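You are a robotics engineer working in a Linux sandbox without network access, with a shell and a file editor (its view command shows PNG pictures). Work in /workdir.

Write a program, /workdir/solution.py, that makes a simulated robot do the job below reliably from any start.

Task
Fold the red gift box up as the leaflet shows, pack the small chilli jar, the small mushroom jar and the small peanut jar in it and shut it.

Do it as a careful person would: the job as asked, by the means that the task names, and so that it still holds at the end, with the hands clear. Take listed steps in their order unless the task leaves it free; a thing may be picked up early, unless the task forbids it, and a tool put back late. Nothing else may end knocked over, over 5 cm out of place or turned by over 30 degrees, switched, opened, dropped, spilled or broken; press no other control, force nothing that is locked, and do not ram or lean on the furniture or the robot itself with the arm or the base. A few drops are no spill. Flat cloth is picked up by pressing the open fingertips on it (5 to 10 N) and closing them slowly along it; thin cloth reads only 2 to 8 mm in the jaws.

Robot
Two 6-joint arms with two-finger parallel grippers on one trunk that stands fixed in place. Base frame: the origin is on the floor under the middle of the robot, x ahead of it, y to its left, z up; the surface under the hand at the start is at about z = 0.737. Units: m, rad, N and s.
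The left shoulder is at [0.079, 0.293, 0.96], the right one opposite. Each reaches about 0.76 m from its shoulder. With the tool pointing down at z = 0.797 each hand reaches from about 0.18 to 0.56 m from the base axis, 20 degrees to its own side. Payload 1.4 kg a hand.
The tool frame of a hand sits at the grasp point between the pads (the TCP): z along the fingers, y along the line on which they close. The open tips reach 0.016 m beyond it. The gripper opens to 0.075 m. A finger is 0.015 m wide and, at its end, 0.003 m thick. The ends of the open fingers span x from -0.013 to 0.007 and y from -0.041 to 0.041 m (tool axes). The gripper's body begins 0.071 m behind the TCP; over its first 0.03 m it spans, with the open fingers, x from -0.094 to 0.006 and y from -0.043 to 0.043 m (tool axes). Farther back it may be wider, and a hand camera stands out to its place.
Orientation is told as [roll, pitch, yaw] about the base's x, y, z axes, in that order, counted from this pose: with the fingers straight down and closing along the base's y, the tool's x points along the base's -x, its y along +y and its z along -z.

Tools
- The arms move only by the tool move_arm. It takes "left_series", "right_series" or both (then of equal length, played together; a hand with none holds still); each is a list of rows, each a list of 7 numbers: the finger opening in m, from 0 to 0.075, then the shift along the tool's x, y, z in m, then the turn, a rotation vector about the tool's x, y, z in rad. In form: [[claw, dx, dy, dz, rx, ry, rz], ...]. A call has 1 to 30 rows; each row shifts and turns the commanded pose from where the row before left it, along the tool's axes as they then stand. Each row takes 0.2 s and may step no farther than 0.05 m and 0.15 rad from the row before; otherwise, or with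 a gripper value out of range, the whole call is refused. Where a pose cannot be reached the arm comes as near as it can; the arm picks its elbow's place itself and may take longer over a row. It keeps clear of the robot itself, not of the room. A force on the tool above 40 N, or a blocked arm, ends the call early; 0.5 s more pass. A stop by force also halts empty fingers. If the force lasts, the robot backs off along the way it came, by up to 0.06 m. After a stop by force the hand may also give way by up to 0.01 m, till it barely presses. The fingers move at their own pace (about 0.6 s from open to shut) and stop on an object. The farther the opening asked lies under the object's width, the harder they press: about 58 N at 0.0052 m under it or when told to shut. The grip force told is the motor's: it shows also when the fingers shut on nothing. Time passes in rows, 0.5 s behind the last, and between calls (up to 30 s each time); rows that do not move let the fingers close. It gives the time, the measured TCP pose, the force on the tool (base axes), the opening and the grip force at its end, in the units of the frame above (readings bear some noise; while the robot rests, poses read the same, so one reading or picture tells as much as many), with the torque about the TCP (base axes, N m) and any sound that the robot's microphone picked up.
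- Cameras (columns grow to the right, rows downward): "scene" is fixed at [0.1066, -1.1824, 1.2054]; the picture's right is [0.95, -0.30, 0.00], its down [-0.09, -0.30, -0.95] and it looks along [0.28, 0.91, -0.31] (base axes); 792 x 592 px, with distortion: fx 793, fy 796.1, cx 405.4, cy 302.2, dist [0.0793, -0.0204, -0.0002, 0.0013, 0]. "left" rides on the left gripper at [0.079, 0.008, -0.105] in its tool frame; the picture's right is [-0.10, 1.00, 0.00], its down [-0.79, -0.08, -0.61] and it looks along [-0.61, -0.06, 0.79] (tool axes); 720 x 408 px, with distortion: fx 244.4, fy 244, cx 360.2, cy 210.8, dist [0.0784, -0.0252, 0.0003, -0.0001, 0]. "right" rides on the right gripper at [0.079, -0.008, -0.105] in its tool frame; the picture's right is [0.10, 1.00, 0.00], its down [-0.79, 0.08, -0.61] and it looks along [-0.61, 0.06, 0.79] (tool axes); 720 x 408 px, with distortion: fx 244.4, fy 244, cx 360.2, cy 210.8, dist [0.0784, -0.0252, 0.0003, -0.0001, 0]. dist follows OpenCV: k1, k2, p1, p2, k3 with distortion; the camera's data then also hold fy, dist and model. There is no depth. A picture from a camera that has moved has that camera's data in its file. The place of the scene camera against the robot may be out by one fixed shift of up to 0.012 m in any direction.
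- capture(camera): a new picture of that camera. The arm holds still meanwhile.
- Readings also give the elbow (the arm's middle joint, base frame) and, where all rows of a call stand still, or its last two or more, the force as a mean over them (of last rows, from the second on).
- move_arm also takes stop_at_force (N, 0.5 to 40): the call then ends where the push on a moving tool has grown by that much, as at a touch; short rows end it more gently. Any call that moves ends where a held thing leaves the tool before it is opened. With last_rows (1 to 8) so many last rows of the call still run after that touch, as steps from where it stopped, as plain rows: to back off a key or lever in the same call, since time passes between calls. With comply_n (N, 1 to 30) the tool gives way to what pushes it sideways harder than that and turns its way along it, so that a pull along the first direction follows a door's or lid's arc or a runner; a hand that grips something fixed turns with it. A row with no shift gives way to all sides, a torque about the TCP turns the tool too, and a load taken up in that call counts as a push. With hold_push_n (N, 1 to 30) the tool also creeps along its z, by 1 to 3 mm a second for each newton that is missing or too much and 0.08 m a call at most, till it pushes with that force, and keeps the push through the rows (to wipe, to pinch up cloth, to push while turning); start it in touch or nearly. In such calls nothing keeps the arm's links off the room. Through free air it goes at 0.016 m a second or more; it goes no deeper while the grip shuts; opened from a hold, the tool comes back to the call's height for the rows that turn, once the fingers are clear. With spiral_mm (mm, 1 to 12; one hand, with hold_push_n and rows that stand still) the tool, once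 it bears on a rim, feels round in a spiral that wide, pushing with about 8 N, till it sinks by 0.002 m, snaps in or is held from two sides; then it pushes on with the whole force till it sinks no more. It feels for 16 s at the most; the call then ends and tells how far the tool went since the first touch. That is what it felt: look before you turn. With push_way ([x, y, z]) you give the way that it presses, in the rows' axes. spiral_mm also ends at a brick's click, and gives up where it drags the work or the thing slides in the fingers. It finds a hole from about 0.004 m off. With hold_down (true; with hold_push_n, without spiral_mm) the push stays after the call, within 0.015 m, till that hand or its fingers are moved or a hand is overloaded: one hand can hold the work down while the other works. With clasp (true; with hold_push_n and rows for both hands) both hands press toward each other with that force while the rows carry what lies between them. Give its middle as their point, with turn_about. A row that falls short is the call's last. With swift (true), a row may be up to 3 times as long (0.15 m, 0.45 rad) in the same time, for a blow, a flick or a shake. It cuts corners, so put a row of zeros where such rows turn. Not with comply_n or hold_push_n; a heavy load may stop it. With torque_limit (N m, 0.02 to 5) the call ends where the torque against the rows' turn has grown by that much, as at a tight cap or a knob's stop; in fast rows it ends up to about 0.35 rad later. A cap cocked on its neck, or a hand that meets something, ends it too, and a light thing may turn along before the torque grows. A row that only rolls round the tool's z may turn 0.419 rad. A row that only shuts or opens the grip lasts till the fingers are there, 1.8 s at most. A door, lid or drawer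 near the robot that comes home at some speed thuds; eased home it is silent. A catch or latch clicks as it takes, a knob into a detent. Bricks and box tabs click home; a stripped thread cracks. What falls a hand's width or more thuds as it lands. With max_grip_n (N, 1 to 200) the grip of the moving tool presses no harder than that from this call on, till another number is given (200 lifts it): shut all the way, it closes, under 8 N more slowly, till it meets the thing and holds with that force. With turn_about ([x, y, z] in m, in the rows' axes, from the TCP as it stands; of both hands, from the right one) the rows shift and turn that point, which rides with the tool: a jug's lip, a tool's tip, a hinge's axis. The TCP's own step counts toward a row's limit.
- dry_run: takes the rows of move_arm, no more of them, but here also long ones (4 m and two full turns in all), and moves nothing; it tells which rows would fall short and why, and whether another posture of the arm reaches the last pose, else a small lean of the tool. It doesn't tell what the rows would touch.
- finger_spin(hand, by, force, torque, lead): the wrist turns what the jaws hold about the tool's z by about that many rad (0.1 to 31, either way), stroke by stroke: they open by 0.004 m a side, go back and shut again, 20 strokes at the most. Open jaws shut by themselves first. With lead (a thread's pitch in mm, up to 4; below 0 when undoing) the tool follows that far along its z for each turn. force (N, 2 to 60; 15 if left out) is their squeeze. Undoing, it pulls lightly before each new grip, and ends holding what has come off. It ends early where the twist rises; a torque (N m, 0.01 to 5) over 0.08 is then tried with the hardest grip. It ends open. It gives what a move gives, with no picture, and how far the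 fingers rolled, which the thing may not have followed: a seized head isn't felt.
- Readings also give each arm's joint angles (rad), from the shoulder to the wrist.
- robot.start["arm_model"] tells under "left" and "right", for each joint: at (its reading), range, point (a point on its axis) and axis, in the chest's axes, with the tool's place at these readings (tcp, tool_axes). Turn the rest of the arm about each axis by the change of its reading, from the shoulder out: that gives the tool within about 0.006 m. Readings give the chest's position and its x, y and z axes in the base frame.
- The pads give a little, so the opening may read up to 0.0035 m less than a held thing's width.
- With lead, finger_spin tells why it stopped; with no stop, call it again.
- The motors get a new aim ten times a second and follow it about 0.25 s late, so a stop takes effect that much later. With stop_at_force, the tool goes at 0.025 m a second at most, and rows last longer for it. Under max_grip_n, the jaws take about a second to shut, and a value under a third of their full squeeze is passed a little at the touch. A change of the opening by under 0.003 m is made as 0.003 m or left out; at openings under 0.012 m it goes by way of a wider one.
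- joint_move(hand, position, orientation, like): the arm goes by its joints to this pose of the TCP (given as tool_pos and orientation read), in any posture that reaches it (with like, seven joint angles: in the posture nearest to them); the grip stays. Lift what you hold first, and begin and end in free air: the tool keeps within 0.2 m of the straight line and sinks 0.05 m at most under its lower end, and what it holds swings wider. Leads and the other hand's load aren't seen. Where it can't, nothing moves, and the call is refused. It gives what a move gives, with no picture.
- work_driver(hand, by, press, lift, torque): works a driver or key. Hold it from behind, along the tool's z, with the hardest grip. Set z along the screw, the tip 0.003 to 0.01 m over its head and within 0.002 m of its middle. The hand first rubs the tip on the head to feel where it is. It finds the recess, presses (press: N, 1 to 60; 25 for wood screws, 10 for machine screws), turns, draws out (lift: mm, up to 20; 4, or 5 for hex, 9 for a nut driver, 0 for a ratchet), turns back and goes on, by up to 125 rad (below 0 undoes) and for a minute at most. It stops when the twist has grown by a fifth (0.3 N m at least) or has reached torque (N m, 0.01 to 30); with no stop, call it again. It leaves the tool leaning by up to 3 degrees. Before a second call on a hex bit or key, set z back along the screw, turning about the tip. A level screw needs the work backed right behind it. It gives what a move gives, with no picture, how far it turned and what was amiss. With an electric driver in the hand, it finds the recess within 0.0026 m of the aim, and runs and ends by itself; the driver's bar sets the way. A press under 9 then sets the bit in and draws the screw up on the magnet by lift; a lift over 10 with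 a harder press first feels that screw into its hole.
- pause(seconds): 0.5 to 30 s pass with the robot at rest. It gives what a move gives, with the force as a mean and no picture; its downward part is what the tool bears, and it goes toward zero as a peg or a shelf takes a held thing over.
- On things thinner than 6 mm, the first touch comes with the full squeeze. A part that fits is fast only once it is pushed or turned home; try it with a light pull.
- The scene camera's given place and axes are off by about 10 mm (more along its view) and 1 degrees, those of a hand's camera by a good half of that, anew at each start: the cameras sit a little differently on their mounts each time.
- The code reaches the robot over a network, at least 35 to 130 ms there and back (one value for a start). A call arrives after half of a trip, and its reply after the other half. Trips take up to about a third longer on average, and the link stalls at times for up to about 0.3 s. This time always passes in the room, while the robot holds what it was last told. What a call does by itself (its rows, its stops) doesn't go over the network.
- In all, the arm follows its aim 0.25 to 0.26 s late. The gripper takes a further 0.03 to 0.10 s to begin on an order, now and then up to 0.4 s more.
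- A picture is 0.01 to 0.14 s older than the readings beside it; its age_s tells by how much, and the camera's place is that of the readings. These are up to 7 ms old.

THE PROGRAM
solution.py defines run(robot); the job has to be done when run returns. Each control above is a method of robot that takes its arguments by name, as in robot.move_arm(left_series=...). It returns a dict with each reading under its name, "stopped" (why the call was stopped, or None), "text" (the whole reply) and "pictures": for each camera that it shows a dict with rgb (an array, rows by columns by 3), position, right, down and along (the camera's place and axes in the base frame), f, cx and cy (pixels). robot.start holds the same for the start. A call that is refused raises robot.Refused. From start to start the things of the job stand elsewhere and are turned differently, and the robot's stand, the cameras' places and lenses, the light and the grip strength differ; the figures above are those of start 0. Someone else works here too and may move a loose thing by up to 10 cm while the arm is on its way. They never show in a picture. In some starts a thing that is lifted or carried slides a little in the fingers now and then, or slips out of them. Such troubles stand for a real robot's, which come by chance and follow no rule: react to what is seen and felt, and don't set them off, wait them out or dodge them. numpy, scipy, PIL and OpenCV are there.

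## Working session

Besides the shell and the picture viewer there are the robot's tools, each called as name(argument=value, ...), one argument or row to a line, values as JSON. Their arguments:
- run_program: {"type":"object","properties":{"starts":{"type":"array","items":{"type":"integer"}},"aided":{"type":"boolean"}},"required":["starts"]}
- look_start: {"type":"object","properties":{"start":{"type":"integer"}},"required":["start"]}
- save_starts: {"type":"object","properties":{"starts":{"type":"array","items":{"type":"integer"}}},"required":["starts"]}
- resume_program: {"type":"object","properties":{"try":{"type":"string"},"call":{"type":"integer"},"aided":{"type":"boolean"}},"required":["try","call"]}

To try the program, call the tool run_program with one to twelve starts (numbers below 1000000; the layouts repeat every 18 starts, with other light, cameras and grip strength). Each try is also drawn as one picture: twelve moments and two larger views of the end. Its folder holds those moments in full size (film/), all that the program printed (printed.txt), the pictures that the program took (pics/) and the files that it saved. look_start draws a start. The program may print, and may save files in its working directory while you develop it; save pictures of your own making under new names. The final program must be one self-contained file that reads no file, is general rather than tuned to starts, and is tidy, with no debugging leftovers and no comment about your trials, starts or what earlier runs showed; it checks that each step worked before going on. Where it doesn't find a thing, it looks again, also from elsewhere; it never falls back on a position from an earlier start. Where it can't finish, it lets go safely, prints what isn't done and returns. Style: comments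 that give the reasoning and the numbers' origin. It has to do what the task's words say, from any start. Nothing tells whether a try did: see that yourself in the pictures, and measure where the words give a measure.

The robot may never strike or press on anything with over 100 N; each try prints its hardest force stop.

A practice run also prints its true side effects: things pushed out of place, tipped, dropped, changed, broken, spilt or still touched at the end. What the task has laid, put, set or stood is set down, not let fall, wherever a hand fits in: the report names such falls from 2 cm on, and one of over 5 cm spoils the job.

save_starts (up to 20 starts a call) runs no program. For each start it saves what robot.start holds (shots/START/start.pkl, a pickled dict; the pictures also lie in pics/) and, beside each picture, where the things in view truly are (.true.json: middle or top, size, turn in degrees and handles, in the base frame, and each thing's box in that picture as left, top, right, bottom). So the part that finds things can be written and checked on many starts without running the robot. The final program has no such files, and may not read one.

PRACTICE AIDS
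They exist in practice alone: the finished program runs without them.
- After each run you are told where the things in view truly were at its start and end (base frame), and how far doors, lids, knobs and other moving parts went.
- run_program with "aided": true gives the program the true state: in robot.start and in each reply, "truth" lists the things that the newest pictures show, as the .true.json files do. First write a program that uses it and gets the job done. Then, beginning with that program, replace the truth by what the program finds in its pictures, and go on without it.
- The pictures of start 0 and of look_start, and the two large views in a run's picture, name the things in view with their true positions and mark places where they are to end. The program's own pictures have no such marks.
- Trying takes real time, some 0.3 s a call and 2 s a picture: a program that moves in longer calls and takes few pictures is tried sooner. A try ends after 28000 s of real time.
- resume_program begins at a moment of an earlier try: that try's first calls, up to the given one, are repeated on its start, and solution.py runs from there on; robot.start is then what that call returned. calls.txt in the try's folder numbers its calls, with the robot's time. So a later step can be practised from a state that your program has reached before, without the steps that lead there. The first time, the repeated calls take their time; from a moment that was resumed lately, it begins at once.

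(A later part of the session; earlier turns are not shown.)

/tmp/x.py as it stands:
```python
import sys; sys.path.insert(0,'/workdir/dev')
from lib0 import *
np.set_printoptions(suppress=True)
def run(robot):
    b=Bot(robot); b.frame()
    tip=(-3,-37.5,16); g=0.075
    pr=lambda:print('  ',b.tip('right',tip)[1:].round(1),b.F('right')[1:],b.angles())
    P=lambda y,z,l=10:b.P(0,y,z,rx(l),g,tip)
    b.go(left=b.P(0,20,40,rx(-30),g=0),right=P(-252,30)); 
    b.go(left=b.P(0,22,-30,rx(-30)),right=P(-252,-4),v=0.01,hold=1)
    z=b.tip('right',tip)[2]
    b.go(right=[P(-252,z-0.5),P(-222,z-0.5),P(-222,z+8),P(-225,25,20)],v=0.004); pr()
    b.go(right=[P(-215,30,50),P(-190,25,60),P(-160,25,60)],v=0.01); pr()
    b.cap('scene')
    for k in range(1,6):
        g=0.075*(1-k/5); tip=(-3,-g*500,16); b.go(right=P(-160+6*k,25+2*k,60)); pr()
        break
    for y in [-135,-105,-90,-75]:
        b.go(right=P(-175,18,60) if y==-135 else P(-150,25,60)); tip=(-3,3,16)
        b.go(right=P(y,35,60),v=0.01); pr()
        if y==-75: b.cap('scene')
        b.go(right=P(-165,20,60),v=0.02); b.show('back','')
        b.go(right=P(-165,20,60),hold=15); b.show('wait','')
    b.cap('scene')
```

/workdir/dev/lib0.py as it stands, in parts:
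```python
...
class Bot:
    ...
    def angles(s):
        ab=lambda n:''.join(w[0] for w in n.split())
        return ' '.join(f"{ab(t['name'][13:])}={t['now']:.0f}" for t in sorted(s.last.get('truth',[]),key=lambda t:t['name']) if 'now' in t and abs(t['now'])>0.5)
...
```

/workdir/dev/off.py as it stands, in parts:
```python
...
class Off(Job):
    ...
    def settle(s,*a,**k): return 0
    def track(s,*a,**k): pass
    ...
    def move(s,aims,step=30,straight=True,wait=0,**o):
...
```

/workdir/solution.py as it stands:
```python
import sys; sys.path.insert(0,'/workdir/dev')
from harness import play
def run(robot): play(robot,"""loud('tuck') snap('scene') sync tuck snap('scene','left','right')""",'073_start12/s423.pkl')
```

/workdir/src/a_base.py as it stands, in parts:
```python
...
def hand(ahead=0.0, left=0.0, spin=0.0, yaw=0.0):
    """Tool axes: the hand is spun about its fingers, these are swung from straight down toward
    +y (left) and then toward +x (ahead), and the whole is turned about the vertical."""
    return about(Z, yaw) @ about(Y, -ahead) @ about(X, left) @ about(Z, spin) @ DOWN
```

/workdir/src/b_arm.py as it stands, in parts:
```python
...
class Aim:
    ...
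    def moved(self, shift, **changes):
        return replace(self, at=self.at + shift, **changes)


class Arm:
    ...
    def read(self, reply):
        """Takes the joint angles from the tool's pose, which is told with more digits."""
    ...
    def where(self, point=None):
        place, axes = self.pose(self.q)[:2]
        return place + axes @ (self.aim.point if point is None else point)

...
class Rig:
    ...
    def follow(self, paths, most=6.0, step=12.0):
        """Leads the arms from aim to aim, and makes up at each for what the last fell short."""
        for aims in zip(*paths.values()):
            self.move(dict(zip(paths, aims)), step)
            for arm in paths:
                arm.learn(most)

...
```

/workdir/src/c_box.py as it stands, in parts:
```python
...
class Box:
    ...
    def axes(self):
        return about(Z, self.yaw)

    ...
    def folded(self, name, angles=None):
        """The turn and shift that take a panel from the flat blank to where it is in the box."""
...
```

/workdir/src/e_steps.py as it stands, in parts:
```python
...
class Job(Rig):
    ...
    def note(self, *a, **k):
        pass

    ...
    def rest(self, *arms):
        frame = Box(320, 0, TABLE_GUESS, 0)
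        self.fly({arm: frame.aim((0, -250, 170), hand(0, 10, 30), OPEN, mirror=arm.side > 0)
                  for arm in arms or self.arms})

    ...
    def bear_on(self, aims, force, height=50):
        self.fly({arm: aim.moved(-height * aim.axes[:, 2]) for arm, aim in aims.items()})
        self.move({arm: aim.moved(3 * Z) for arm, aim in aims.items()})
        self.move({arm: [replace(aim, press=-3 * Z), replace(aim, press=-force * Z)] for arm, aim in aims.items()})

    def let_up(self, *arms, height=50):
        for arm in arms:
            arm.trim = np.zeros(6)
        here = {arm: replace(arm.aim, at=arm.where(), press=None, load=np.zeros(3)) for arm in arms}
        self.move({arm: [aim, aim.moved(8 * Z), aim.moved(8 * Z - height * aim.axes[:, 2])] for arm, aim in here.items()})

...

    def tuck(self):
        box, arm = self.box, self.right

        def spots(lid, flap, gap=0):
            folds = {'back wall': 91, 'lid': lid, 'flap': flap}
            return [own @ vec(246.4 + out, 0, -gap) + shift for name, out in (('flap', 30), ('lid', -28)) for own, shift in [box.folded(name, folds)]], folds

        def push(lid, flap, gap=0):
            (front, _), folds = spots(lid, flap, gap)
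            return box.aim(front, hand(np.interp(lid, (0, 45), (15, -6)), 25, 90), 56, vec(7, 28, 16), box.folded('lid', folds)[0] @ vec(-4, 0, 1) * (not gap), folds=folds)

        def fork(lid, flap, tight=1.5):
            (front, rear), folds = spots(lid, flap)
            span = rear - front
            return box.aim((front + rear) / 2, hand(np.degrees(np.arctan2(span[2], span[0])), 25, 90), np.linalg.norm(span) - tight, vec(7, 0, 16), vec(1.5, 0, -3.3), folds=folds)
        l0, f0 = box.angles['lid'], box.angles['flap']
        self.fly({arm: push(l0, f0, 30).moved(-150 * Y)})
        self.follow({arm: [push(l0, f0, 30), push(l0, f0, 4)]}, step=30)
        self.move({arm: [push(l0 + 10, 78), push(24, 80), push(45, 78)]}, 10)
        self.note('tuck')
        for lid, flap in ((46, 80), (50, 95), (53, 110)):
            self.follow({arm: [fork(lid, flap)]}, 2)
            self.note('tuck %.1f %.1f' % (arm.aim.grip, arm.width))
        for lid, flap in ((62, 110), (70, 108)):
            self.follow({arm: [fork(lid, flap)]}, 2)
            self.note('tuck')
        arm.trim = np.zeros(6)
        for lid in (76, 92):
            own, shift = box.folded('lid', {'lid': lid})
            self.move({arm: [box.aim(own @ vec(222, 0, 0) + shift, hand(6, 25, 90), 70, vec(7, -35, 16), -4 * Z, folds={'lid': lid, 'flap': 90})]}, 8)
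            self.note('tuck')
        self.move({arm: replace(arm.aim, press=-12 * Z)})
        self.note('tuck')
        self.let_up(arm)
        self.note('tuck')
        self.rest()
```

```bash
cd /workdir && cat dev/harness.py go.sh chk.sh dev/off.py dev/chk.py dev/x.py dev/t.py dev/v.py dev/common.py
```

```text
SNAP={}; LOUD=['$^']
import re,sys,pickle,time,traceback,os; sys.path[:0]=['/workdir/src','/workdir/dev']
from e_steps import *
import common,x
np.set_printoptions(suppress=True,precision=1,linewidth=200)
def ab(n): return ''.join(w[0] for w in n.split())
class Spy:
    """wraps the robot: counts calls, keeps truth, saves pictures"""
    def __init__(s,r): s.r=r; s.start=r.start; s.n=0; s.T={}; s.new={}; s.upd(r.start); s.job=None; s.tag=''
    def upd(s,r):
        s.new={t['name'].replace('tuck ',''):t for t in r.get('truth',[])} or s.new; s.T.update(s.new)
    def __getattr__(s,k):
        f=getattr(s.r,k)
        if k=='Refused': return f
        def g(**kw):
            r=f(**kw); s.n+=1; s.upd(r)
            if 'time_s' in r: s.t=r['time_s']
            for l in r['text'].split('\n'):
                if re.search('sound|heard|click|thud',l): print('    ##',l[:100])
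            if r.get('stopped') or k=='joint_move': print('    ##',s.n,k,r.get('time_s'),r.get('stopped'),[l[:150] for l in r['text'].split('\n') if not re.match('(left|right)_|time_s|chest|stopped|truth',l)][:3])
            if k=='capture':
                c=kw['camera']; j=s.job; a=getattr(j,c,None)
                pickle.dump(dict(pic=r['pictures'][c],truth=r.get('truth'),T=s.T,cam=c,arm=a,box=j.box),open(f'c{s.n:03d}_{c}_{s.tag}.pkl','wb'))
            return r
        return g
class Dev(Job):
    aided=True
    def snap(s,*cs):
        for c in cs: s.robot.capture(camera=c)
    def loud(s,r): LOUD[0]=r
    def snapat(s,**k): SNAP.update(k)
    def truebox(s):
        T=s.robot.new; T={k:v for k,v in T.items() if k=='red gift box' or k[13:] in('back wall','front wall','left outer wall','right outer wall')}
        if 'red gift box' not in T: return None
        x,y,th,z=common.boxpose(T)
        if len(T)<3: th=np.radians(T['red gift box']['yaw']+90)
        return Box(x*1e3,y*1e3,z*1e3,np.degrees(th))
    def survey(s):
        super().survey()
        if s.robot.T: t=s.truebox(); s.gauge=(s.box.origin-t.origin,s.box.yaw-t.yaw); print('gauge',*s.gauge)
    def track(s): s.sync()
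    def find_jar(s,n):
        t=s.robot.T[f'small {n} jar']; return np.array(t['centre'])*1e3+s.gauge[0]
    def sync(s):
        t=s.truebox()
        if t and hasattr(s,'gauge'): s.box.origin[:2]=(t.origin+s.gauge[0])[:2]; s.box.yaw=t.yaw+s.gauge[1]
        for n in PANELS:
            if 'red gift box '+n in s.robot.T: s.box.angles[n]=s.robot.T['red gift box '+n]['now']
    def note(s,tag,full=False):
        if not s.robot.T or not s.box: return
        f=lambda v,d=0:','.join(f'{x:.{d}f}' for x in v); o=[f'{s.robot.n} {tag}']; last=s.__dict__.setdefault('_l',{})
        for a in s.arms:
            if last.get(a.name) is not a.aim and not tag.startswith('==') or tag=='fail': o.append(f'{a.name[0].upper()}e({f((a.where()-a.aim.at)@s.box.axes)})F({f(a.force()@s.box.axes)})')
            last[a.name]=a.aim
        for n in PANELS:
            v=s.robot.T.get('red gift box '+n,{}).get('now',0)
            if abs(v-last.get(n,0))>1.5 or (full and abs(v-last.get(n+'!',0))>1.5):
                o.append(f'{ab(n)}={v:.0f}'); last[n]=v
                if full: last[n+'!']=v
        t=s.truebox()
        if t and hasattr(s,'gauge'):
            d=np.r_[s.box.own(t.origin+s.gauge[0]),t.yaw+s.gauge[1]-s.box.yaw,s.robot.T['red gift box']['tilt']]
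            if np.abs(d-last.get('box',0)).max()>1.5: o.append(f'box({f(d)})'); last['box']=d
        print(*o,file=open('log.txt','a'))
        if full or re.match(LOUD[0],tag): print(*o)
        for k,cs in SNAP.items():
            if re.match(k,tag): s.snap(*cs.split())
def play(robot,steps,state=None):
    spy=Spy(robot)
    if state: j=Dev.__new__(Dev); j.__dict__=pickle.load(open('/workdir/runs/'+state,'rb')); spy.n,T=j.saved; spy.T={**T,**spy.T}; j.robot=spy
    else: j=Dev(spy)
    for a in j.arms: a.aim=Aim(**{k:v for k,v in a.aim.__dict__.items() if k in Aim.__dataclass_fields__})
    spy.job=j; t=time.time()
    try:
        for st in steps.split():
            spy.tag=st.split('(')[0]; eval(('x.'+st+'(j)' if st[0]=='x' else 'j.'+st+('' if '(' in st else '()')),{'j':j,'L':j.left,'R':j.right,**globals()})
            if st=='sync' or st.startswith(('snap','loud')): continue
            j.saved=spy.n,spy.T; pickle.dump({k:v for k,v in j.__dict__.items() if k!='robot'},open(f's{spy.n}.pkl','wb')); j.note(f'== {st} t={time.time()-t:.0f}',True)
    except Exception: print(repr(sys.exc_info()[1])[:400],[(f.name,f.lineno) for f in traceback.extract_tb(sys.exc_info()[2])][2:]); j.note('fail',True); j.snap('scene')
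#!/bin/bash
# go.sh "steps" [state]
cat > /workdir/solution.py <<F
import sys; sys.path.insert(0,'/workdir/dev')
from harness import play
def run(robot): play(robot,"""$1""",${2:+"'$2'"})
F
#!/bin/bash
python3 /workdir/dev/off.py "$@" | sed -E 's/ [LR]:[lr](fe|be|ow|wt|iw)\/f[-+0-9]*=-?[0-9]+//g' | grep -E '=|FAIL'
"""offline path check: off('steps',X,**angles)"""
from chk import *
import chk,traceback,x
from e_steps import *
_G2={n:g[(np.round(g[:,0]-g[:,0].min())%6==0)&(np.round(g[:,1]-g[:,1].min())%6==0)] for n,g in chk._G.items()}
for n,p in PANELS.items():
    c=np.vstack([p.corners,p.corners[:1]]); e=np.vstack([np.linspace(a,b,int(np.linalg.norm(a-b)/3)+2) for a,b in zip(c[:-1],c[1:])]); _G2[n]=np.vstack([_G2[n],np.c_[e,np.full(len(e),1.5)]])
class Off(Job):
    near=-1.0; far=5
    def __init__(s,X,ang):
        s.left,s.right=s.arms=[Arm(chk._st,'left'),Arm(chk._st,'right')]; s.box=Box(X,0,740,0); s.heard=''; s.rounds=[]
        s.set(**ang); s.quiet=True; s.rest(); s.quiet=False
    def set(s,**ang):
        for k,v in ang.items():
            for n in PANELS:
                if ab(n)==k or (n.split()[0] in('left','right') and ab(n)[1:]==k and k not in('fw','bw')): s.box.angles[n]=v
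    def settle(s,*a,**k): return 0
    def track(s,*a,**k): pass
    def snap(s,*a,**k): pass
    def sync(s): pass
    def find_jar(s,n): return vec(*dict(chilli=(522,296),mushroom=(661,230),peanut=(446,-350))[n],0)
    def note(s,tag): print('  .',tag) if s.loud else 0
    def move(s,aims,step=30,straight=True,wait=0,**o):
        P={}
        for arm,w in aims.items():
            P[arm]=[]
            for aim in w if isinstance(w,list) else [w]:
                b=arm.aim; arm.trim=np.zeros(6); arm.told=arm.goal; st=arm.stretch; arm.stretch=lambda f:np.zeros(6)
                try: path=arm.plan(aim,8 if straight else 20,straight)
                finally: del arm.stretch
                lead=arm.stretch(aim.load+(0 if aim.press is None else aim.press)); rest=s.box.angles
                for n,v in b.folds.items(): rest[n]=max(rest[n],.57*(v-14))
                for i,(q,g) in enumerate(path):
                    k=(i+1)/len(path); P[arm].append((q,g,q+k*lead,{n:(1-k)*b.folds.get(n,rest[n])+k*aim.folds.get(n,rest[n]) for n in {*b.folds,*aim.folds}}))
                arm.q=arm.motors=arm.goal; arm.grip=arm.width=aim.grip
        if s.quiet: return
        W={}
        def put(k,d,lim):
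            if d<lim and d<W.get(k[0],(99,))[0]: W[k[0]]=d,k[1]
        N=max(map(len,P.values()))
        for i in range(N):
            now={a:P[a][min(int(i*len(P[a])/N+.999),len(P[a])-1)] if a in P else (a.goal,a.grip,a.goal+a.stretch(a.aim.load+(0 if a.aim.press is None else a.aim.press)),a.aim.folds) for a in s.arms}
            ang={}; [ang.update({n:max(v,s.box.angles[n]-3) if 'wall' in n and 'inner' not in n or 'ear' in n else v for n,v in v[3].items()}) for v in now.values()]; C=[];K=[]
            Ws={n:s.box.world(_G2[n]@Q.T+sh) for n in PANELS for Q,sh in [s.box.folded(n,ang)]}
            for arm,(q,g,qc,_) in now.items():
                h=arm.name[0].upper(); Pt,r,t=cloud(arm,q,g); C.append((Pt,r,t)); K.append(cloud(arm,qc,g)); p,A=arm.pose(q)[:2]
                m=np.degrees(np.minimum(np.minimum(q,qc)-arm.limits[0],arm.limits[1]-np.maximum(q,qc))); put((h+':J',m.argmin()+1),m.min(),3)
                for PP in (Pt,K[-1][0]):
                    d=np.stack([PP[:,0]-150,np.maximum(PP[:,2]-895,830-PP[:,2])],1); d=np.linalg.norm(np.maximum(d,0),axis=1)+np.minimum(d.max(1),0)-r; put((h+':plat',t[d.argmin()]),d.min(),25)
                d=np.where(t=='tip',99,Pt[:,2]-r-740); put((h+':table',t[d.argmin()]),d.min(),2)
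                for n,Wn in Ws.items():
                    if np.linalg.norm(Wn.mean(0)-p)>330: continue
                    T=(Wn-p)@A; d,k=sdf(T,g); j=d.argmin(); d,k=d[j],k[j]
                    if k=='fin': k='f%s%.0f'%('+-'[int(T[j,1]<0)] if g>5 else '',16-T[j,2])
                    big=r>0; dd=np.linalg.norm(Pt[big][:,None]-Wn[::3],axis=2).min(1)-r[big]
                    if dd.min()<d: d,k=dd.min(),t[big][dd.argmin()]
                    if g<1 and k[0]=='f' and abs(T[j,1])<2.5 and abs(s.box.axes@s.box.folded(n,ang)[0][:,2]@A[:,1])>.99: continue
                    put((h+':'+ab(n),k),d-1.5,s.near if k[0]=='f' and k[1]!='o' and (arm.aim.load.any() and n in arm.aim.folds or arm.aim.press is not None) else s.far)
            for nm,((Pa,r,t),(Q,u,v)) in (('arms',C),('cmd',K)):
                d=np.linalg.norm(Pa[::2,None]-Q[::2],axis=2)-r[::2,None]-u[::2]; a,b=np.unravel_index(d.argmin(),d.shape); put((nm,t[2*a]+'/'+v[2*b]),d.min(),45 if r[2*a]+u[2*b]>0 else 25)
        fr=[f for f in traceback.extract_stack() if f.filename.endswith(('steps.py','x.py')) or '/src/f_' in f.filename or '/src/g_' in f.filename][0]
        old=getattr(s,'old',{}); s.old={k:round(v[0]) for k,v in W.items()}; W={k:v for k,v in W.items() if old.get(k)!=round(v[0])}
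        if W: print(f'{fr.name}:{fr.lineno}',{ab(n):round(v) for a in aims for n,v in a.aim.folds.items()} or '',*[f'{k}/{w}={d:.0f}' for k,(d,w) in W.items()])
def clear(box,arm,aim,skip=()):
    """smallest margin of one pose, and what sets it"""
    q,e=arm.solve(aim)
    if e>1: return -99,'reach'
    Pt,r,t=cloud(arm,q,aim.grip); p,A=arm.pose(q)[:2]; m=np.degrees(np.minimum(q-arm.limits[0],arm.limits[1]-q)); o=[(m.min()*2,'J%d'%(m.argmin()+1))]
    d=np.stack([Pt[:,0]-150,np.maximum(Pt[:,2]-895,830-Pt[:,2])],1); d=np.linalg.norm(np.maximum(d,0),axis=1)+np.minimum(d.max(1),0)-r; o.append((d.min()-15,'pl'))
    d=np.where(t=='tip',99,Pt[:,2]-r-740); o.append((d.min(),'T'+t[d.argmin()][:2]))
    for n in PANELS:
        if ab(n) in skip: continue
        Q,sh=box.folded(n,aim.folds); Wn=box.world(_G2[n]@Q.T+sh); d,k=sdf((Wn-p)@A,aim.grip); big=r>0
        o.append((min(d.min(),(np.linalg.norm(Pt[big][:,None]-Wn[::3],axis=2).min(1)-r[big]).min())-1.5,ab(n)))
    return min(o)
def apart(aL,aR):
    (Pa,r,t),(Q,u,v)=[cloud(a,a.solve(m)[0],m.grip) for a,m in((L,aL),(R,aR))]
    return (np.linalg.norm(Pa[::2,None]-Q[::2],axis=2)-r[::2,None]-u[::2]).min()
def off(steps,X=410,loud=False,far=5,**ang):
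    Off.far=far
    j=Off(X,ang); j.loud=loud
    for st in steps.split():
        j.quiet=st[0]=='_'; st=st.lstrip('_')
        try: eval('x.'+st+'(j)' if st[0]=='x' else 'j.'+st+('' if '(' in st else '()'),{'j':j,**globals(),'L':j.left,'R':j.right})
        except Failed as e: print('FAILED',st,e,[f.lineno for f in traceback.extract_tb(e.__traceback__) if 'steps' in f.filename]); break
    return j
if __name__=='__main__': off(sys.argv[1],**eval('dict(%s)'%','.join(sys.argv[2:])))
import sys; sys.path[:0]=['/workdir/src','/workdir/dev']
from d_see import *
import common
from geo import hand_pts
from scipy.spatial import cKDTree
np.set_printoptions(suppress=True,precision=1,linewidth=200)
_st=common.start(12); L,R=Arm(_st,'left'),Arm(_st,'right')
def ab(n): return ''.join(w[0] for w in n.split())
def cloud(arm,q,g):
    p,A,P,ln=arm.pose(q); H=hand_pts(g/1000); pts=[p+H@A.T]; rad=[np.zeros(len(H))]; tag=[np.where(H[:,2]>5,'tip',np.where(H[:,2]>-61,'fin',np.where(H[:,2]>-85,'rail',np.where(H[:,0]>-12,'cam','cyl'))))]
    for a,b,r,t in((p+A@[-45,0,-166],P[4]-25*ln[4],37,'j5'),(p+A@[-45,0,-166],P[3],36,'wrist'),(P[3],P[2],40,'fore')):
        pts.append(np.linspace(a,b,8)); rad.append(np.full(8,r)); tag.append([t]*8)
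    return np.vstack(pts),np.concatenate(rad),np.concatenate(tag)
_G={}
for n,p in PANELS.items():
    lo,hi=p.corners.min(0),p.corners.max(0); g=np.stack(np.meshgrid(np.arange(lo[0],hi[0]+1,3),np.arange(lo[1],hi[1]+1,3)),-1).reshape(-1,2); g=g[inside(p.corners,g,.5)]; _G[n]=np.c_[g,np.full(len(g),1.5)]
def sdf(T,g):
    """signed distance (approx) of tool-frame points to the hand, and part names"""
    x,y,z=T[:,0],np.abs(T[:,1]),T[:,2]
    def bx(*d): d=np.stack(d,1); return np.linalg.norm(np.maximum(d,0),axis=1)+np.minimum(d.max(1),0)
    zs=[-63,-49,-37,-22,-2,16]; x0=np.interp(z,zs,[-92,-90,-60,-40,-20,-5]); t=np.interp(z,zs,[25,23,19,14,8,3])
    D=np.stack([bx(x-7,(x0-x)*.7,g/2-y,(y-g/2-t)*.95,z-16,-63-z),bx(x-6,-94-x,y-43,z+63,-82-z),bx(np.hypot(x+45,y)-30,z+82,-175-z),bx(x-101,-15-x,y-np.where(x>72,19,10),np.abs(z+119)-np.where(x>72,15,5))],1)
    return D.min(1),np.array(['fin','rail','cyl','cam'])[D.argmin(1)]
def check(box,aims,tag='',near=8,**ang):
    for k,v in ang.items():
        for n in PANELS:
            if ab(n)==k or (n.split()[0] in('left','right') and ab(n)[1:]==k and k not in('fw','bw')): box.angles[n]=v
    out=[tag]; C={}; K={}
    for arm,aim in aims.items():
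        q,e=arm.solve(aim); arm.goal=q; arm.aim=aim; qc=q+arm.stretch(aim.load+(0 if aim.press is None else aim.press))
        m=np.degrees(np.minimum(np.minimum(q,qc)-arm.limits[0],arm.limits[1]-np.maximum(q,qc)))
        s=f'{arm.name[0].upper()}:'+(f'MISS{e:.0f} ' if e>1 else '')+f'J{m.argmin()+1}={m.min():.0f}'
        P,r,t=C[arm]=cloud(arm,q,aim.grip); p,A=arm.pose(q)[:2]
        d=np.stack([P[:,0]-150,np.maximum(P[:,2]-895,830-P[:,2])],1); d=np.linalg.norm(np.maximum(d,0),axis=1)+np.minimum(d.max(1),0)-r
        P2=(K.setdefault(arm,cloud(arm,qc,aim.grip)))[0]; d2=np.stack([P2[:,0]-150,np.maximum(P2[:,2]-895,830-P2[:,2])],1); d=np.minimum(d,np.linalg.norm(np.maximum(d2,0),axis=1)+np.minimum(d2.max(1),0)-r)
        if d.min()<35: s+=f' plat/{t[d.argmin()]}={d.min():.0f}'
        d=np.where(t=='tip',99,P[:,2]-r-box.origin[2])
        if d.min()<5: s+=f' table/{t[d.argmin()]}={d.min():.0f}'
        for n in PANELS:
            Q,sh=box.folded(n); W=box.world(_G[n]@Q.T+sh); d,k=sdf((W-p)@A,aim.grip); i=d.argmin(); d,k=d[i],k[i]
            if k=='fin': k+='@%.0f'%(16-((W[i]-p)@A)[2])
            big=r>0; dd=cKDTree(W).query(P[big])[0]-r[big]
            if dd.min()<d: d,k=dd.min(),t[big][dd.argmin()]
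            if d<near: s+=f' {ab(n)}/{k}={d:.0f}'
        out.append(s)
    for nm,C in (('arms',C),('cmd',K)) if len(C)==2 else ():
        (P,r,t),(Q,s,u)=C.values(); d=np.linalg.norm(P[:,None]-Q,axis=2)-r[:,None]-s; i,j=np.unravel_index(d.argmin(),d.shape)
        if d.min()<45: out.append(f'{nm} {t[i]}/{u[j]}={d.min():.0f}')
    print(' | '.join(out))
from e_steps import *
import re,pickle
def st(j,t,s='right'):
    T=j.robot.T; a=[T[f'red gift box {s} '+n]['now'] for n in('outer wall','wall top','inner wall')]; c=np.cumsum(a)
    print(t,a,'foot %.1f z %.1f w %.1f'%(-103.3-cos(c)@(64.9,6.9,65.8),1.5+sin(c)@(64.9,6.9,65.8),getattr(j,s).width))
def x1(j):
    arm=j.right; box=j.box
    a=box.aim((20,-99.5,14),hand(47),24)
    j.move({arm:[a.moved(vec(-40,0,70))]}); j.settle(arm,tries=1)
    j.follow({arm:[a.moved(vec(-20,0,35)),a.moved(8*Z)]}); st(j,'in')
    a=replace(a,grip=0)
    j.move({arm:a.moved(8*Z)},wait=4,max_grip_n=5); st(j,5)
    P=vec(6,0,-63); a=replace(a,at=a.at+a.axes@(P-TIP),point=P)
    for f in (5,10,15,20,26,32):
        j.move({arm:replace(a,press=-f*Z)},wait=1); st(j,f); print(box.own(arm.where(TIP)),box.own(arm.where()))
    j.move({arm:replace(a,press=-10*Z,grip=30)},wait=2,max_grip_n=200); st(j,'open')
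    j.move({arm:replace(a,grip=30).moved(10*Z)},wait=2); st(j,'up')
from off import *
j=Off(383,dict(bw=90,fw=88,fe=90,be=90,ow=90,wt=90,iw=90,lw=90)); box=j.box; box.origin[1]=12
def at(lid,flap,y=0,h=(25,0,90)):
    own,sh=box.folded('flap',{'lid':lid,'flap':flap}); return box.aim(own@vec(276.4,y,0)+sh,hand(*h),42,TIP+21*Y)
def ap(aL,aR):
    (Pa,r,t),(Q,u,v)=[cloud(a,a.solve(m)[0],m.grip) for a,m in((L,aL),(R,aR))]
    d=np.linalg.norm(Pa[:,None]-Q,axis=2)-r[:,None]-u; a,b=np.unravel_index(d.argmin(),d.shape); return '%d%s/%s'%(d.min(),t[a],v[b])
for y,h in ((0,(25,0,90)),(-20,(25,0,90)),(0,(25,25,90)),(0,(25,40,90))):
  for st in (hand(0,-52),hand(0,-58,0,25)):
    print(y,h,[ap(box.aim((77,20,7),st),at(l,f,y,h)) for l,f in((0,50),(36,92),(54,108),(70,104),(90,90))],R.solve(at(-4,50,y,h).moved(25*Z))[1].round())
# v.py RUN|l glob cols scale [x0 y0 x1 y1]
import sys,glob; sys.path.insert(0,'/workdir/dev')
from harness import *
a=sys.argv
d=sorted(glob.glob('/workdir/runs/*'))[-1] if a[1]=='l' else glob.glob(f'/workdir/runs/{a[1]}*')[0]
ims=[]
for f in sorted(sum([glob.glob(d+'/c'+g+'.pkl') for g in a[2].split(',')],[])):
    im=pickle.load(open(f,'rb'))['pic']['rgb'][...,::-1].copy(); s=float(a[4])
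    if len(a)>8: x0,y0,x1,y1=map(int,a[5:9]); im=im[y0:y1,x0:x1]
    im=cv2.resize(im,None,fx=s,fy=s,interpolation=cv2.INTER_CUBIC if s>1 else cv2.INTER_AREA)
    cv2.putText(im,f.split('/')[-1][1:6],(3,14),0,0.5,(255,0,0),1); ims.append(im)
common.sheet(ims,'/workdir/out/a.png',cols=int(a[3]))
import json,pickle,numpy as np,cv2,sys
sys.path.insert(0,'/workdir/dev')
from sheet import sheet
def truth(i):
    T={}
    for c in ['scene','left','right']:
        for t in json.load(open(f'/workdir/shots/{i}/pics/000_{c}.true.json'))['things']: T[t['name']]=t
    return T
def start(i): return pickle.load(open(f'/workdir/shots/{i}/start.pkl','rb'))
PIV={'back wall':(61.5,0),'front wall':(-61.5,0),'left back ear':(94.8,99.8),'left front ear':(-94.8,99.8),'right back ear':(94.8,-99.8),'right front ear':(-94.8,-99.8),'left inner wall':(0,175),'right inner wall':(0,-175),'left lid wing':(184.5,92.5),'right lid wing':(184.5,-92.5),'left outer wall':(0,103.4),'right outer wall':(0,-103.4),'left wall top':(0,168.2),'right wall top':(0,-168.2)}
def boxpose(T):
    A=[(0,0)];B=[T['red gift box']['centre'][:2]]
    for k,v in PIV.items():
        if 'red gift box '+k in T: A.append(v);B.append(T['red gift box '+k]['pivot'][:2])
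    A=np.array(A)/1000;B=np.array(B);a=A-A.mean(0);b=B-B.mean(0)
    th=np.arctan2((a[:,0]*b[:,1]-a[:,1]*b[:,0]).sum(),(a*b).sum())
    R=np.array([[np.cos(th),-np.sin(th)],[np.sin(th),np.cos(th)]])
    c=B.mean(0)-R@A.mean(0)
    return c[0],c[1],th,T['red gift box']['foot_top_z'][0]
def proj(p,P):
    P=np.asarray(P,float)-np.array(p['position'])
    z=P@np.array(p['along']);x=P@np.array(p['right'])/z;y=P@np.array(p['down'])/z
    k1,k2,p1,p2,k3=p['dist'];r=x*x+y*y;g=1+k1*r+k2*r*r+k3*r**3
    xd=x*g+2*p1*x*y+p2*(r+2*x*x);yd=y*g+p1*(r+2*y*y)+2*p2*x*y
    return np.stack([p['f']*xd+p['cx'],p['fy']*yd+p['cy']],-1)
```

```bash
cd /workdir && ls runs/075_start12 runs/075_start12/film runs/075_start12/pics | head -60; cat runs/075_start12/log.txt; cat runs/069_start12/log.txt | tail -20
```

```text
runs/075_start12:
c424_scene_snap.pkl
c439_scene_snap.pkl
c440_left_snap.pkl
c441_right_snap.pkl
calls.txt
film
film.png
log.txt
pics
printed.txt
s438.pkl
solution.py

runs/075_start12/film:
00_632s.png
01_632s.png
02_637s.png
03_637s.png
04_637s.png
05_637s.png
06_662s.png
07_662s.png
08_662s.png
09_662s.png
10_662s.png
11_662s.png

runs/075_start12/pics:
493_scene.json
493_scene.png
508_scene.json
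508_scene.png
509_left.json
509_left.png
510_right.json
510_right.png
428 tuck Le(1,0,-1)F(-0,-0,0) Re(5,-3,0)F(1,1,-4) bw=91 l=49 f=74
429 tuck 44.9 45.0 Re(4,-1,-5)F(1,0,-3) l=54 f=65 box(8,-0,0,-0,0)
430 tuck 39.9 40.0 Re(-2,-2,-1)F(1,-0,-2) l=59 f=63
431 tuck 34.3 34.1 Re(-7,-3,-4)F(1,-0,-1) l=65 box(12,-0,0,-0,0)
432 tuck Re(-2,-3,-4)F(-0,-1,0) l=72 box(15,-0,0,-0,0)
433 tuck Re(-3,-2,-3)F(0,-1,-0) l=79 f=60
434 tuck Re(1,-6,-5)F(-1,-0,-2) f=49
435 tuck Re(2,-4,6)F(1,2,-8) l=87 f=36
436 tuck Re(0,-1,6)F(1,1,-19) f=30
437 tuck Re(3,1,0)F(-1,-0,1) l=60 f=38
438 == tuck t=34 bw=91 l=60 f=38 box(16,-3,0,1,0)
419 wing 50 Le(7,0,3)F(-3,-2,-0) l=13 box(-2,0,0,1,2)
420 wing 72 Le(8,1,3)F(-4,-3,-1) fw=91 l=16 llw=10
422 wing Le(7,4,3)F(-3,-4,-1) l=20 box(-4,1,0,2,1)
423 wing 16.9 Le(8,3,4)F(-2,-1,-1) fw=90 l=10 llw=8
425 == crease_wing(L) t=133 l=1 llw=1
428 == release(R) t=142
429 == rest t=145
436 tuck Re(-10,0,-5)F(-1,0,-1) l=13 f=88 box(-0,-0,0,-0,0)
438 tuck Re(5,0,2)F(-1,0,-1) l=20 f=95
440 tuck Re(10,1,4)F(-1,0,-2) l=26 f=104 rlw=13
446 tuck Le(2,-1,1)F(-0,-1,-13) Re(12,1,12)F(-0,1,-4) l=34 f=110 rwt=86 riw=94 rlw=9 box(-1,-2,0,-1,0)
448 tuck Re(8,1,9)F(0,1,-5) l=43 f=113 rwt=90 riw=89 rlw=6
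450 tuck Re(3,2,8)F(1,1,-7) l=55 f=110 lwt=91 liw=88 llw=-5 rwt=94 riw=87 rlw=-1
452 tuck Re(3,0,3)F(1,0,-5) l=70 f=103 lwt=94 liw=86 llw=-14 rlw=-12 box(2,-2,0,-0,0)
454 tuck Re(4,0,6)F(1,1,-6) l=77 f=100 llw=-18 rlw=-17
456 tuck Re(1,1,-5)F(-3,-0,-3) box(-28,-5,0,-6,0)
458 tuck Re(2,2,2)F(-3,-0,-4) l=81 f=97 llw=-24
460 tuck Re(1,2,7)F(-2,-0,-7) l=89 f=91 llw=-31
462 tuck Re(2,4,8)F(-1,-0,-18)
464 == tuck t=216 l=80 f=98 lwt=95 liw=85 llw=-22 rwt=95 riw=85 rlw=-20 box(-29,-7,0,-6,0)
```

View /workdir/runs/075_start12/film.png

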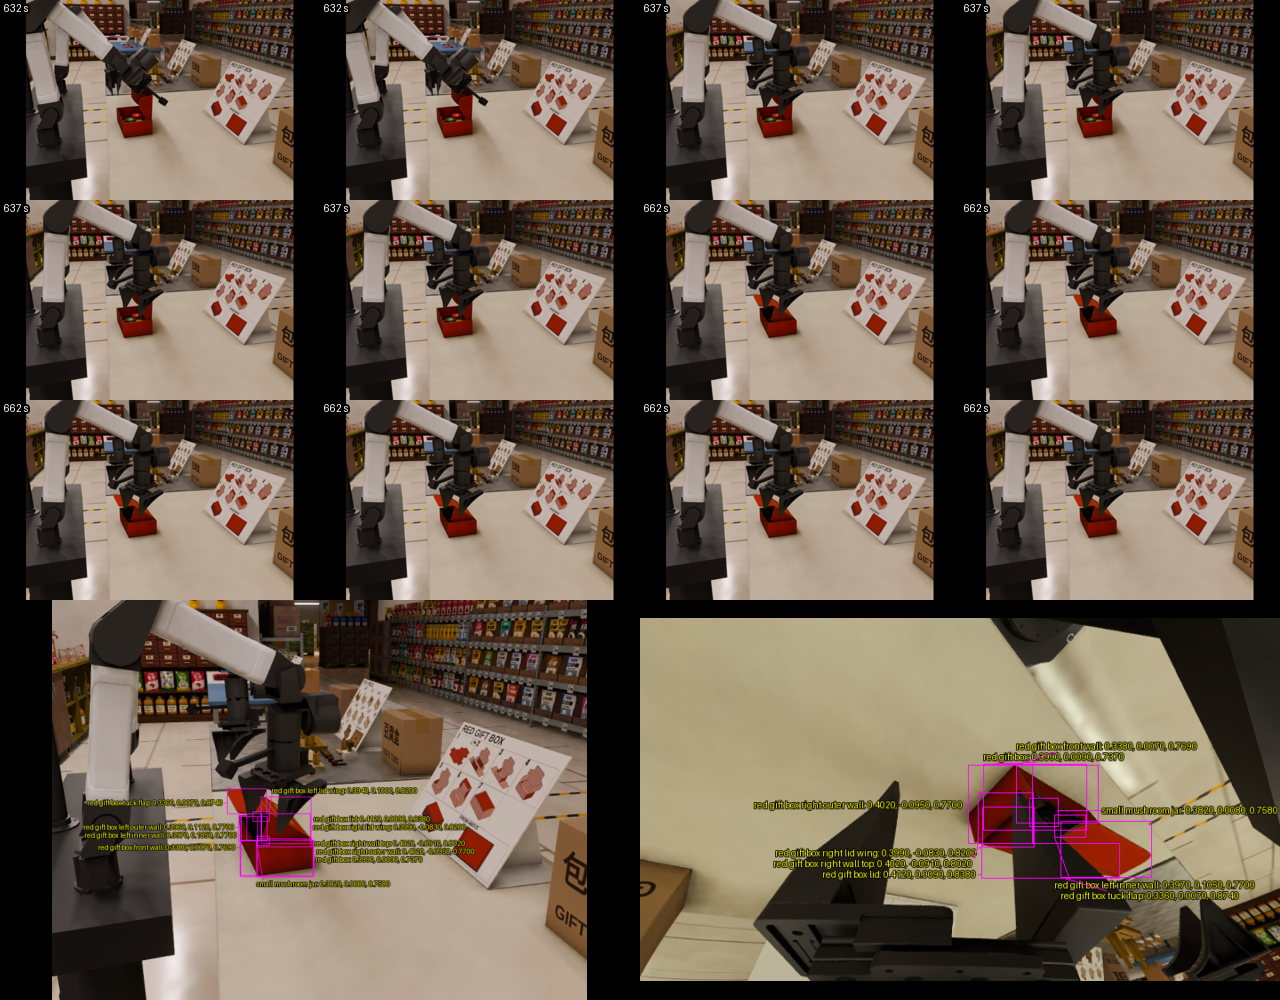

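```bash
cd /workdir; cat runs/073_start12/log.txt | tail -14; echo; cat runs/074_start12/log.txt; python3 - <<'E'
import pickle,sys
sys.path[:0]=['/workdir/src','/workdir/dev']
from harness import *
d=pickle.load(open('/workdir/runs/075_start12/c424_scene_snap.pkl','rb'))
for k,v in d['T'].items():
    if 'lid' in k or 'flap' in k or k=='red gift box' or 'jar' in k: print(k,v)
E
```

```text
422 == release(L) t=143
423 == rest t=146
430 tuck Re(-8,1,1)F(-0,0,-4) l=8 f=75
431 tuck Re(10,1,8)F(0,1,-5) bw=91 l=16 f=88
432 tuck Re(-4,-1,-4)F(2,0,-4) l=41 f=87
437 tuck Le(1,-1,1)F(-0,-1,-13) Re(-5,-3,-3)F(4,1,-4) l=54 f=80 box(5,0,0,0,0)
438 tuck Re(-5,-3,-2)F(5,1,-5) l=60 f=88
439 tuck Re(-4,-4,-4)F(6,2,-4) l=68 f=91
440 tuck Re(-2,-4,-2)F(6,2,-4) l=75 f=88
441 tuck Re(13,4,-0)F(-0,0,-1) l=67 f=55
442 tuck Re(14,6,8)F(-2,-0,-1) l=74 f=50
443 tuck Re(5,5,7)F(-1,0,-3) fw=91 l=86 f=47
444 tuck Re(5,7,6)F(-1,0,-13) f=40
445 == tuck t=185 fw=91 bw=91 l=58 f=42 box(3,-0,0,0,0)

428 tuck Le(1,0,-1)F(-0,-0,0) Re(5,-2,1)F(2,0,-4) bw=91 l=41 f=92
433 tuck Le(10,1,2)F(-2,-2,-13) Re(3,-4,0)F(4,0,-3) l=53 f=97 box(8,-1,0,2,0)
437 tuck l=55 f=92
441 tuck Re(2,-5,4)F(3,3,-2) l=63
442 tuck Re(3,4,3)F(4,2,-2) l=69
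443 tuck Re(0,1,-3)F(-1,-1,-1) l=75 f=53 box(-3,-7,0,4,0)
444 tuck Re(3,-0,7)F(1,1,-7) l=86 f=45
445 tuck Re(2,3,6)F(1,1,-18) f=39
446 tuck Re(1,2,-1)F(-1,-1,2) fw=91 l=58 f=45
448 == tuck t=57 fw=91 bw=91 l=50 f=50
red gift box {'name': 'red gift box', 'centre': [0.383, 0.012, 0.737], 'size': [0.206, 0.123, 0.003], 'yaw': -90.0, 'tilt': 0, 'foot_top_z': [0.735, 0.738]}
small chilli jar {'name': 'small chilli jar', 'centre': [0.407, 0.058, 0.758], 'size': [0.046, 0.046, 0.039], 'yaw': -109.0, 'tilt': 0, 'foot_top_z': [0.738, 0.777]}
small mushroom jar {'name': 'small mushroom jar', 'centre': [0.368, 0.012, 0.758], 'size': [0.046, 0.046, 0.039], 'yaw': -94.0, 'tilt': 0, 'foot_top_z': [0.738, 0.777]}
small peanut jar {'name': 'small peanut jar', 'centre': [0.403, -0.034, 0.758], 'size': [0.046, 0.046, 0.039], 'yaw': 14.0, 'tilt': 0, 'foot_top_z': [0.738, 0.777]}
red gift box right lid wing {'name': 'red gift box right lid wing', 'centre': [0.425, -0.079, 0.864], 'handles': [[0.402, -0.078, 0.878]], 'moves': 'turns', 'axis': [-0.06, 0.0, -1.0], 'pivot': [0.449, -0.079, 0.86], 'now': 91.4, 'shut_open': [90.0, 0.0]}
red gift box left lid wing {'name': 'red gift box left lid wing', 'centre': [0.424, 0.104, 0.864], 'handles': [[0.401, 0.102, 0.878]], 'moves': 'turns', 'axis': [0.06, 0.0, 1.0], 'pivot': [0.448, 0.105, 0.86], 'now': 92.3, 'shut_open': [90.0, 0.0]}
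red gift box lid {'name': 'red gift box lid', 'centre': [0.449, 0.013, 0.862], 'moves': 'turns', 'axis': [0.0, -1.0, 0.0], 'pivot': [0.445, 0.013, 0.802], 'now': -2.4, 'shut_open': [90.0, 0.0]}
red gift box tuck flap {'name': 'red gift box tuck flap', 'centre': [0.517, 0.002, 0.933], 'handles': [[0.526, 0.002, 0.952]], 'moves': 'turns', 'axis': [0.0, -1.0, 0.0], 'pivot': [0.506, 0.002, 0.906], 'now': 0.0, 'shut_open': [90.0, 0.0]}
red gift box flap {'name': 'red gift box tuck flap', 'centre': [0.431, 0.013, 0.942], 'handles': [[0.416, 0.012, 0.956]], 'moves': 'turns', 'axis': [0.0, -1.0, 0.0], 'pivot': [0.452, 0.013, 0.921], 'now': 48.9, 'shut_open': [90.0, 0.0]}
```

```bash
cd /workdir && python3 - <<'E'
s=open('src/e_steps.py').read()
i=s.index('    def tuck(self):')
s=s[:i]+'''    def tuck(self):
        box, arm = self.box, self.right

        def push(lid, flap, gap=0):
            folds = {'back wall': 91, 'lid': lid, 'flap': flap}
            own, shift = box.folded('flap', folds)
            load = box.folded('lid', folds)[0] @ vec(-4.4, 0, 0.6) * np.clip((flap - 45) / 55, 0, 1) * (not gap)
            return box.aim(own @ vec(288, 12, -gap) + shift, hand(np.interp(lid, (0, 45, 67), (15, 35, 25)), 25, 90), 60, vec(7, 30, 16), load, folds=folds)
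        l0, f0 = box.angles['lid'], box.angles['flap']
        self.fly({arm: push(l0, f0, 30).moved(-150 * Y)})
        self.follow({arm: [push(l0, f0, 30), push(l0, f0, 4)]}, step=30)
        self.move({arm: [push(l0 + 10, 78), push(24, 80), push(42, 80)]}, 10)
        self.note('tuck')
        self.track()
        self.bear_on({self.left: box.aim((75, 17, 3), hand(0, -52))}, 14, 120)
        box.origin += box.axes[:, 0] * (box.own(self.left.where())[0] - 69.5)
        self.note('tuck')
        self.follow({arm: [push(46, 92), push(50, 103)]})
        self.note('tuck')
        for _ in range(3):
            self.track()
            shift = arm.where() - push(box.angles['lid'], box.angles['flap']).at
            print(shift)
            if box.angles['flap'] > 107:
                break
            self.move({arm: push(52, 110).moved(shift)})
            self.settle(arm)
            self.note('tuck')
        for lid in (59, 66):
            self.follow({arm: [push(lid, 110).moved(shift)]})
            self.note('tuck')
        own, base = box.folded('lid', arm.aim.folds)
        rear = vec(7, -33, 16)
        spot = (box.own(arm.where(rear)) - base) @ own
        print(spot)
        arm.trim = np.zeros(6)
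        for lid, pitch, grip in ((69, 10, 60), (78, 0, OPEN), (92, 0, OPEN)):
            own, base = box.folded('lid', {'lid': lid})
            self.move({arm: [box.aim(own @ (spot * (1, 1, 0)) + base, hand(pitch, 25, 90), grip, vec(7, -grip / 2 - 3, 16), -4 * Z, folds={'lid': lid, 'flap': 90})]}, 8)
            self.note('tuck')
        self.move({arm: replace(arm.aim, press=-14 * Z)})
        self.note('tuck')
        self.let_up(arm, self.left, height=110)
        self.note('tuck')
        self.rest()
'''
open('src/e_steps.py','w').write(s)
E
./chk.sh "tuck" X=383 bw=90 fw=88 fe=90 be=90 ow=90 wt=90 iw=90 lw=93 f=50 far=8;  ./go.sh "loud('tuck') snapat(tuck='scene') sync tuck snap('scene','left','right')" 073_start12/s423.pkl
```

```text
tuck:435 {'bw': 91, 'l': 0, 'f': 50} R:f/f+-4=3
tuck:439  L:bw/f8=6 L:l/f79=7 L:llw/cam=7
tuck:439  L:low/rail=6 L:llw/cam=8
tuck:442 {'bw': 91, 'l': 46, 'f': 92} L:lbe/rail=2 L:low/rail=0 L:lwt/rail=5 L:liw/rail=5 L:llw/rail=5
tuck:450 {'bw': 91, 'l': 52, 'f': 110} R:l/f-51=-9 R:fw/f+-1=1 R:f/f-49=-10
tuck:450 {'bw': 91, 'l': 52, 'f': 110} R:fw/f-55=-11 R:f/f-53=-9 R:table/fin=-75 R:plat/fore=-5
tuck:450 {'bw': 91, 'l': 52, 'f': 110} R:plat/fore=-25 R:table/fin=-163
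tuck:454 {'bw': 91, 'l': 59, 'f': 110} R:plat/fore=-22 R:table/fin=-176
tuck:454 {'bw': 91, 'l': 66, 'f': 110} R:plat/fore=-14 R:table/fin=-189
tuck:463 {'l': 69, 'f': 90} L:lbe/rail=1 L:llw/rail=4 R:plat/fore=-7 R:table/fin=-181 R:fw/f-68=-13 R:f/cyl=-12 R:rfe/cam=-7 R:row/cam=-12 R:riw/cam=2 R:l/f-66=-13 R:rwt/cam=-11 R:rlw/cam=-1
tuck:463 {'l': 78, 'f': 90} R:l/f+22=-6 R:f/f+22=-6
tuck:463 {'l': 92, 'f': 90} R:fw/f+0=6 R:l/f+6=-1
tuck:467 {'l': 92, 'f': 90} L:bw/f3=0 L:l/f78=0 L:llw/f78=3 R:fw/f+0=6 R:l/f--0=1 R:f/f+-5=4
```

```bash
cd /workdir && sed -i "s/    def track(s,\*a,\*\*k): pass/    def track(s,*a,**k): [s.box.angles.update(a.aim.folds) for a in s.arms]/" dev/off.py && ./chk.sh "tuck" X=383 bw=90 fw=88 fe=90 be=90 ow=90 wt=90 iw=90 lw=93 f=50 far=8
```

```text
tuck:435 {'bw': 91, 'l': 0, 'f': 50} R:f/f+-4=3
tuck:439  L:bw/f8=6 L:l/f79=7 L:llw/cam=7
tuck:439  L:low/rail=6 L:llw/cam=8
tuck:442 {'bw': 91, 'l': 46, 'f': 92} L:lbe/rail=2 L:low/rail=0 L:lwt/rail=5 L:liw/rail=5 L:llw/rail=5
tuck:454 {'bw': 91, 'l': 66, 'f': 110} R:fw/f+-0=7
tuck:463 {'l': 69, 'f': 90} R:fw/f+-4=6
tuck:467 {'l': 92, 'f': 90} L:bw/f1=1 L:l/f78=2 L:llw/f78=4 R:l/f--0=1
```

resume_program(
  try="073_start12",
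  call=423,
  aided=true,
)

```text
start 12: the program ran to its end; ended at 671 s after 36 calls; force stops 0; side effects: none; picture: runs/076_start12/film.png
truly, at the start (base frame, m): red gift box middle [0.41, 0.004, 0.737], turned -94.0 degrees; small chilli jar middle [0.498, 0.3, 0.755], turned -107.0 degrees; red gift box inside top [0.413, 0.003, 0.738], turned -94.0 degrees; small mushroom jar middle [0.661, 0.23, 0.755], turned -100.0 degrees; small peanut jar middle [0.446, -0.357, 0.755], turned 10.0 degrees; red gift box right front ear middle [0.309, -0.118, 0.737], turned to -0.0 degrees (shut 90.0, open 0.0); red gift box left front ear middle [0.325, 0.137, 0.737], turned to -0.0 degrees (shut 90.0, open 0.0); red gift box front wall middle [0.316, 0.01, 0.737], turned to 0.0 degrees (shut 90.0, open 0.0); red gift box right outer wall middle [0.401, -0.132, 0.737], turned to 0.0 degrees (shut 90.0, open 0.0); red gift box left outer wall middle [0.418, 0.139, 0.737], turned to 0.0 degrees (shut 90.0, open 0.0); red gift box left wall top middle [0.421, 0.175, 0.737], turned to 0.0 degrees (shut 90.0, open 0.0); red gift box right wall top middle [0.399, -0.168, 0.737], turned to 0.0 degrees (shut 90.0, open 0.0); red gift box left inner wall middle [0.423, 0.21, 0.737], turned to 0.0 degrees (shut 90.0, open 0.0); red gift box right inner wall middle [0.396, -0.203, 0.737], turned to 0.0 degrees (shut 90.0, open 0.0); red gift box right back ear middle [0.494, -0.129, 0.737], turned to 0.0 degrees (shut 90.0, open 0.0); red gift box left back ear middle [0.51, 0.125, 0.737], turned to 0.0 degrees (shut 90.0, open 0.0)
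truly, at the end (base frame, m): red gift box middle [0.391, 0.013, 0.737], turned -89.0 degrees; small chilli jar middle [0.414, 0.06, 0.758], turned -108.0 degrees; small mushroom jar middle [0.376, 0.012, 0.758], turned -94.0 degrees; red gift box left lid wing middle [0.394, 0.104, 0.836], turned to 92.3 degrees (shut 90.0, open 0.0); red gift box left wall top middle [0.389, 0.113, 0.802], turned to 89.1 degrees (shut 90.0, open 0.0); red gift box right lid wing middle [0.397, -0.078, 0.836], turned to 91.3 degrees (shut 90.0, open 0.0); red gift box right wall top middle [0.393, -0.087, 0.802], turned to 81.9 degrees (shut 90.0, open 0.0); red gift box left outer wall middle [0.389, 0.116, 0.77], turned to 89.6 degrees (shut 90.0, open 0.0); red gift box left inner wall middle [0.389, 0.109, 0.77], turned to 90.3 degrees (shut 90.0, open 0.0); red gift box right outer wall middle [0.393, -0.091, 0.77], turned to 89.6 degrees (shut 90.0, open 0.0); red gift box right inner wall middle [0.393, -0.083, 0.771], turned to 97.5 degrees (shut 90.0, open 0.0); red gift box tuck flap middle [0.352, 0.012, 0.889], turned to 69.7 degrees (shut 90.0, open 0.0); red gift box lid middle [0.415, 0.013, 0.85], turned to 35.8 degrees (shut 90.0, open 0.0); red gift box front wall middle [0.33, 0.012, 0.769], turned to 90.0 degrees (shut 90.0, open 0.0)
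truly, parts that move: red gift box right front ear turns from 90 (shut) to 0 (open) degrees: -0 at the start, -0 to 89.6 on the way, 89.6 at the end; red gift box left front ear turns from 90 (shut) to 0 (open) degrees: -0 at the start, -0 to 89.5 on the way, 89.5 at the end; red gift box front wall turns from 90 (shut) to 0 (open) degrees: 0 at the start, 0 to 90 on the way, 90 at the end; red gift box right outer wall turns from 90 (shut) to 0 (open) degrees: 0 at the start, 0 to 89.6 on the way, 89.6 at the end; red gift box left outer wall turns from 90 (shut) to 0 (open) degrees: 0 at the start, 0 to 89.6 on the way, 89.6 at the end; red gift box left wall top turns from 90 (shut) to 0 (open) degrees: 0 at the start, 0 to 89.1 on the way, 89.1 at the end; red gift box right wall top turns from 90 (shut) to 0 (open) degrees: 0 at the start, 0 to 81.9 on the way, 81.9 at the end; red gift box left inner wall turns from 90 (shut) to 0 (open) degrees: 0 at the start, 0 to 90.3 on the way, 90.3 at the end
427 tuck Le(1,0,-1)F(-0,-0,0) Re(5,-1,3)F(-1,-1,-1) bw=91 l=45 f=78
431 tuck Le(1,2,1)F(0,-1,-14) box(-7,-0,0,0,0)
434 tuck Re(-7,-3,-6)F(4,0,-3) l=60 f=91 box(-1,0,0,0,0)
[ 6.1 -2.6  9.6]
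440 tuck Re(1,-1,-1)F(4,0,-2) l=53 f=115
[ 4.5 -3.5 12.1]
442 tuck Re(9,1,7)F(4,1,-3) l=51 f=120
444 tuck Re(13,3,6)F(2,0,-2) l=49 f=124
[184.7  10.  -31.2]
446 tuck Re(23,6,24)F(-1,1,-8) l=38 f=122
448 tuck Re(31,6,27)F(-2,1,-8) l=37 f=111
450 tuck Re(36,8,32)F(-2,1,-10) l=41 f=118
452 tuck Re(23,11,17)F(-1,0,-19) l=69
454 tuck Le(-0,2,-3)F(-0,-1,0) Re(-1,-2,-4)F(-0,-0,2) l=36 f=70 box(2,1,0,1,0)
456 == tuck t=65 bw=91 l=36 f=70
```

```bash
cd /workdir && ls runs/076_start12/*.pkl | head -30 && python3 dev/v.py l '*scene*' 4 2 190 220 400 430
```

```text
runs/076_start12/c428_scene_tuck.pkl
runs/076_start12/c432_scene_tuck.pkl
runs/076_start12/c435_scene_tuck.pkl
runs/076_start12/c441_scene_tuck.pkl
runs/076_start12/c443_scene_tuck.pkl
runs/076_start12/c445_scene_tuck.pkl
runs/076_start12/c447_scene_tuck.pkl
runs/076_start12/c449_scene_tuck.pkl
runs/076_start12/c451_scene_tuck.pkl
runs/076_start12/c453_scene_tuck.pkl
runs/076_start12/c455_scene_tuck.pkl
runs/076_start12/c457_scene_snap.pkl
runs/076_start12/c458_left_snap.pkl
runs/076_start12/c459_right_snap.pkl
runs/076_start12/s456.pkl
```

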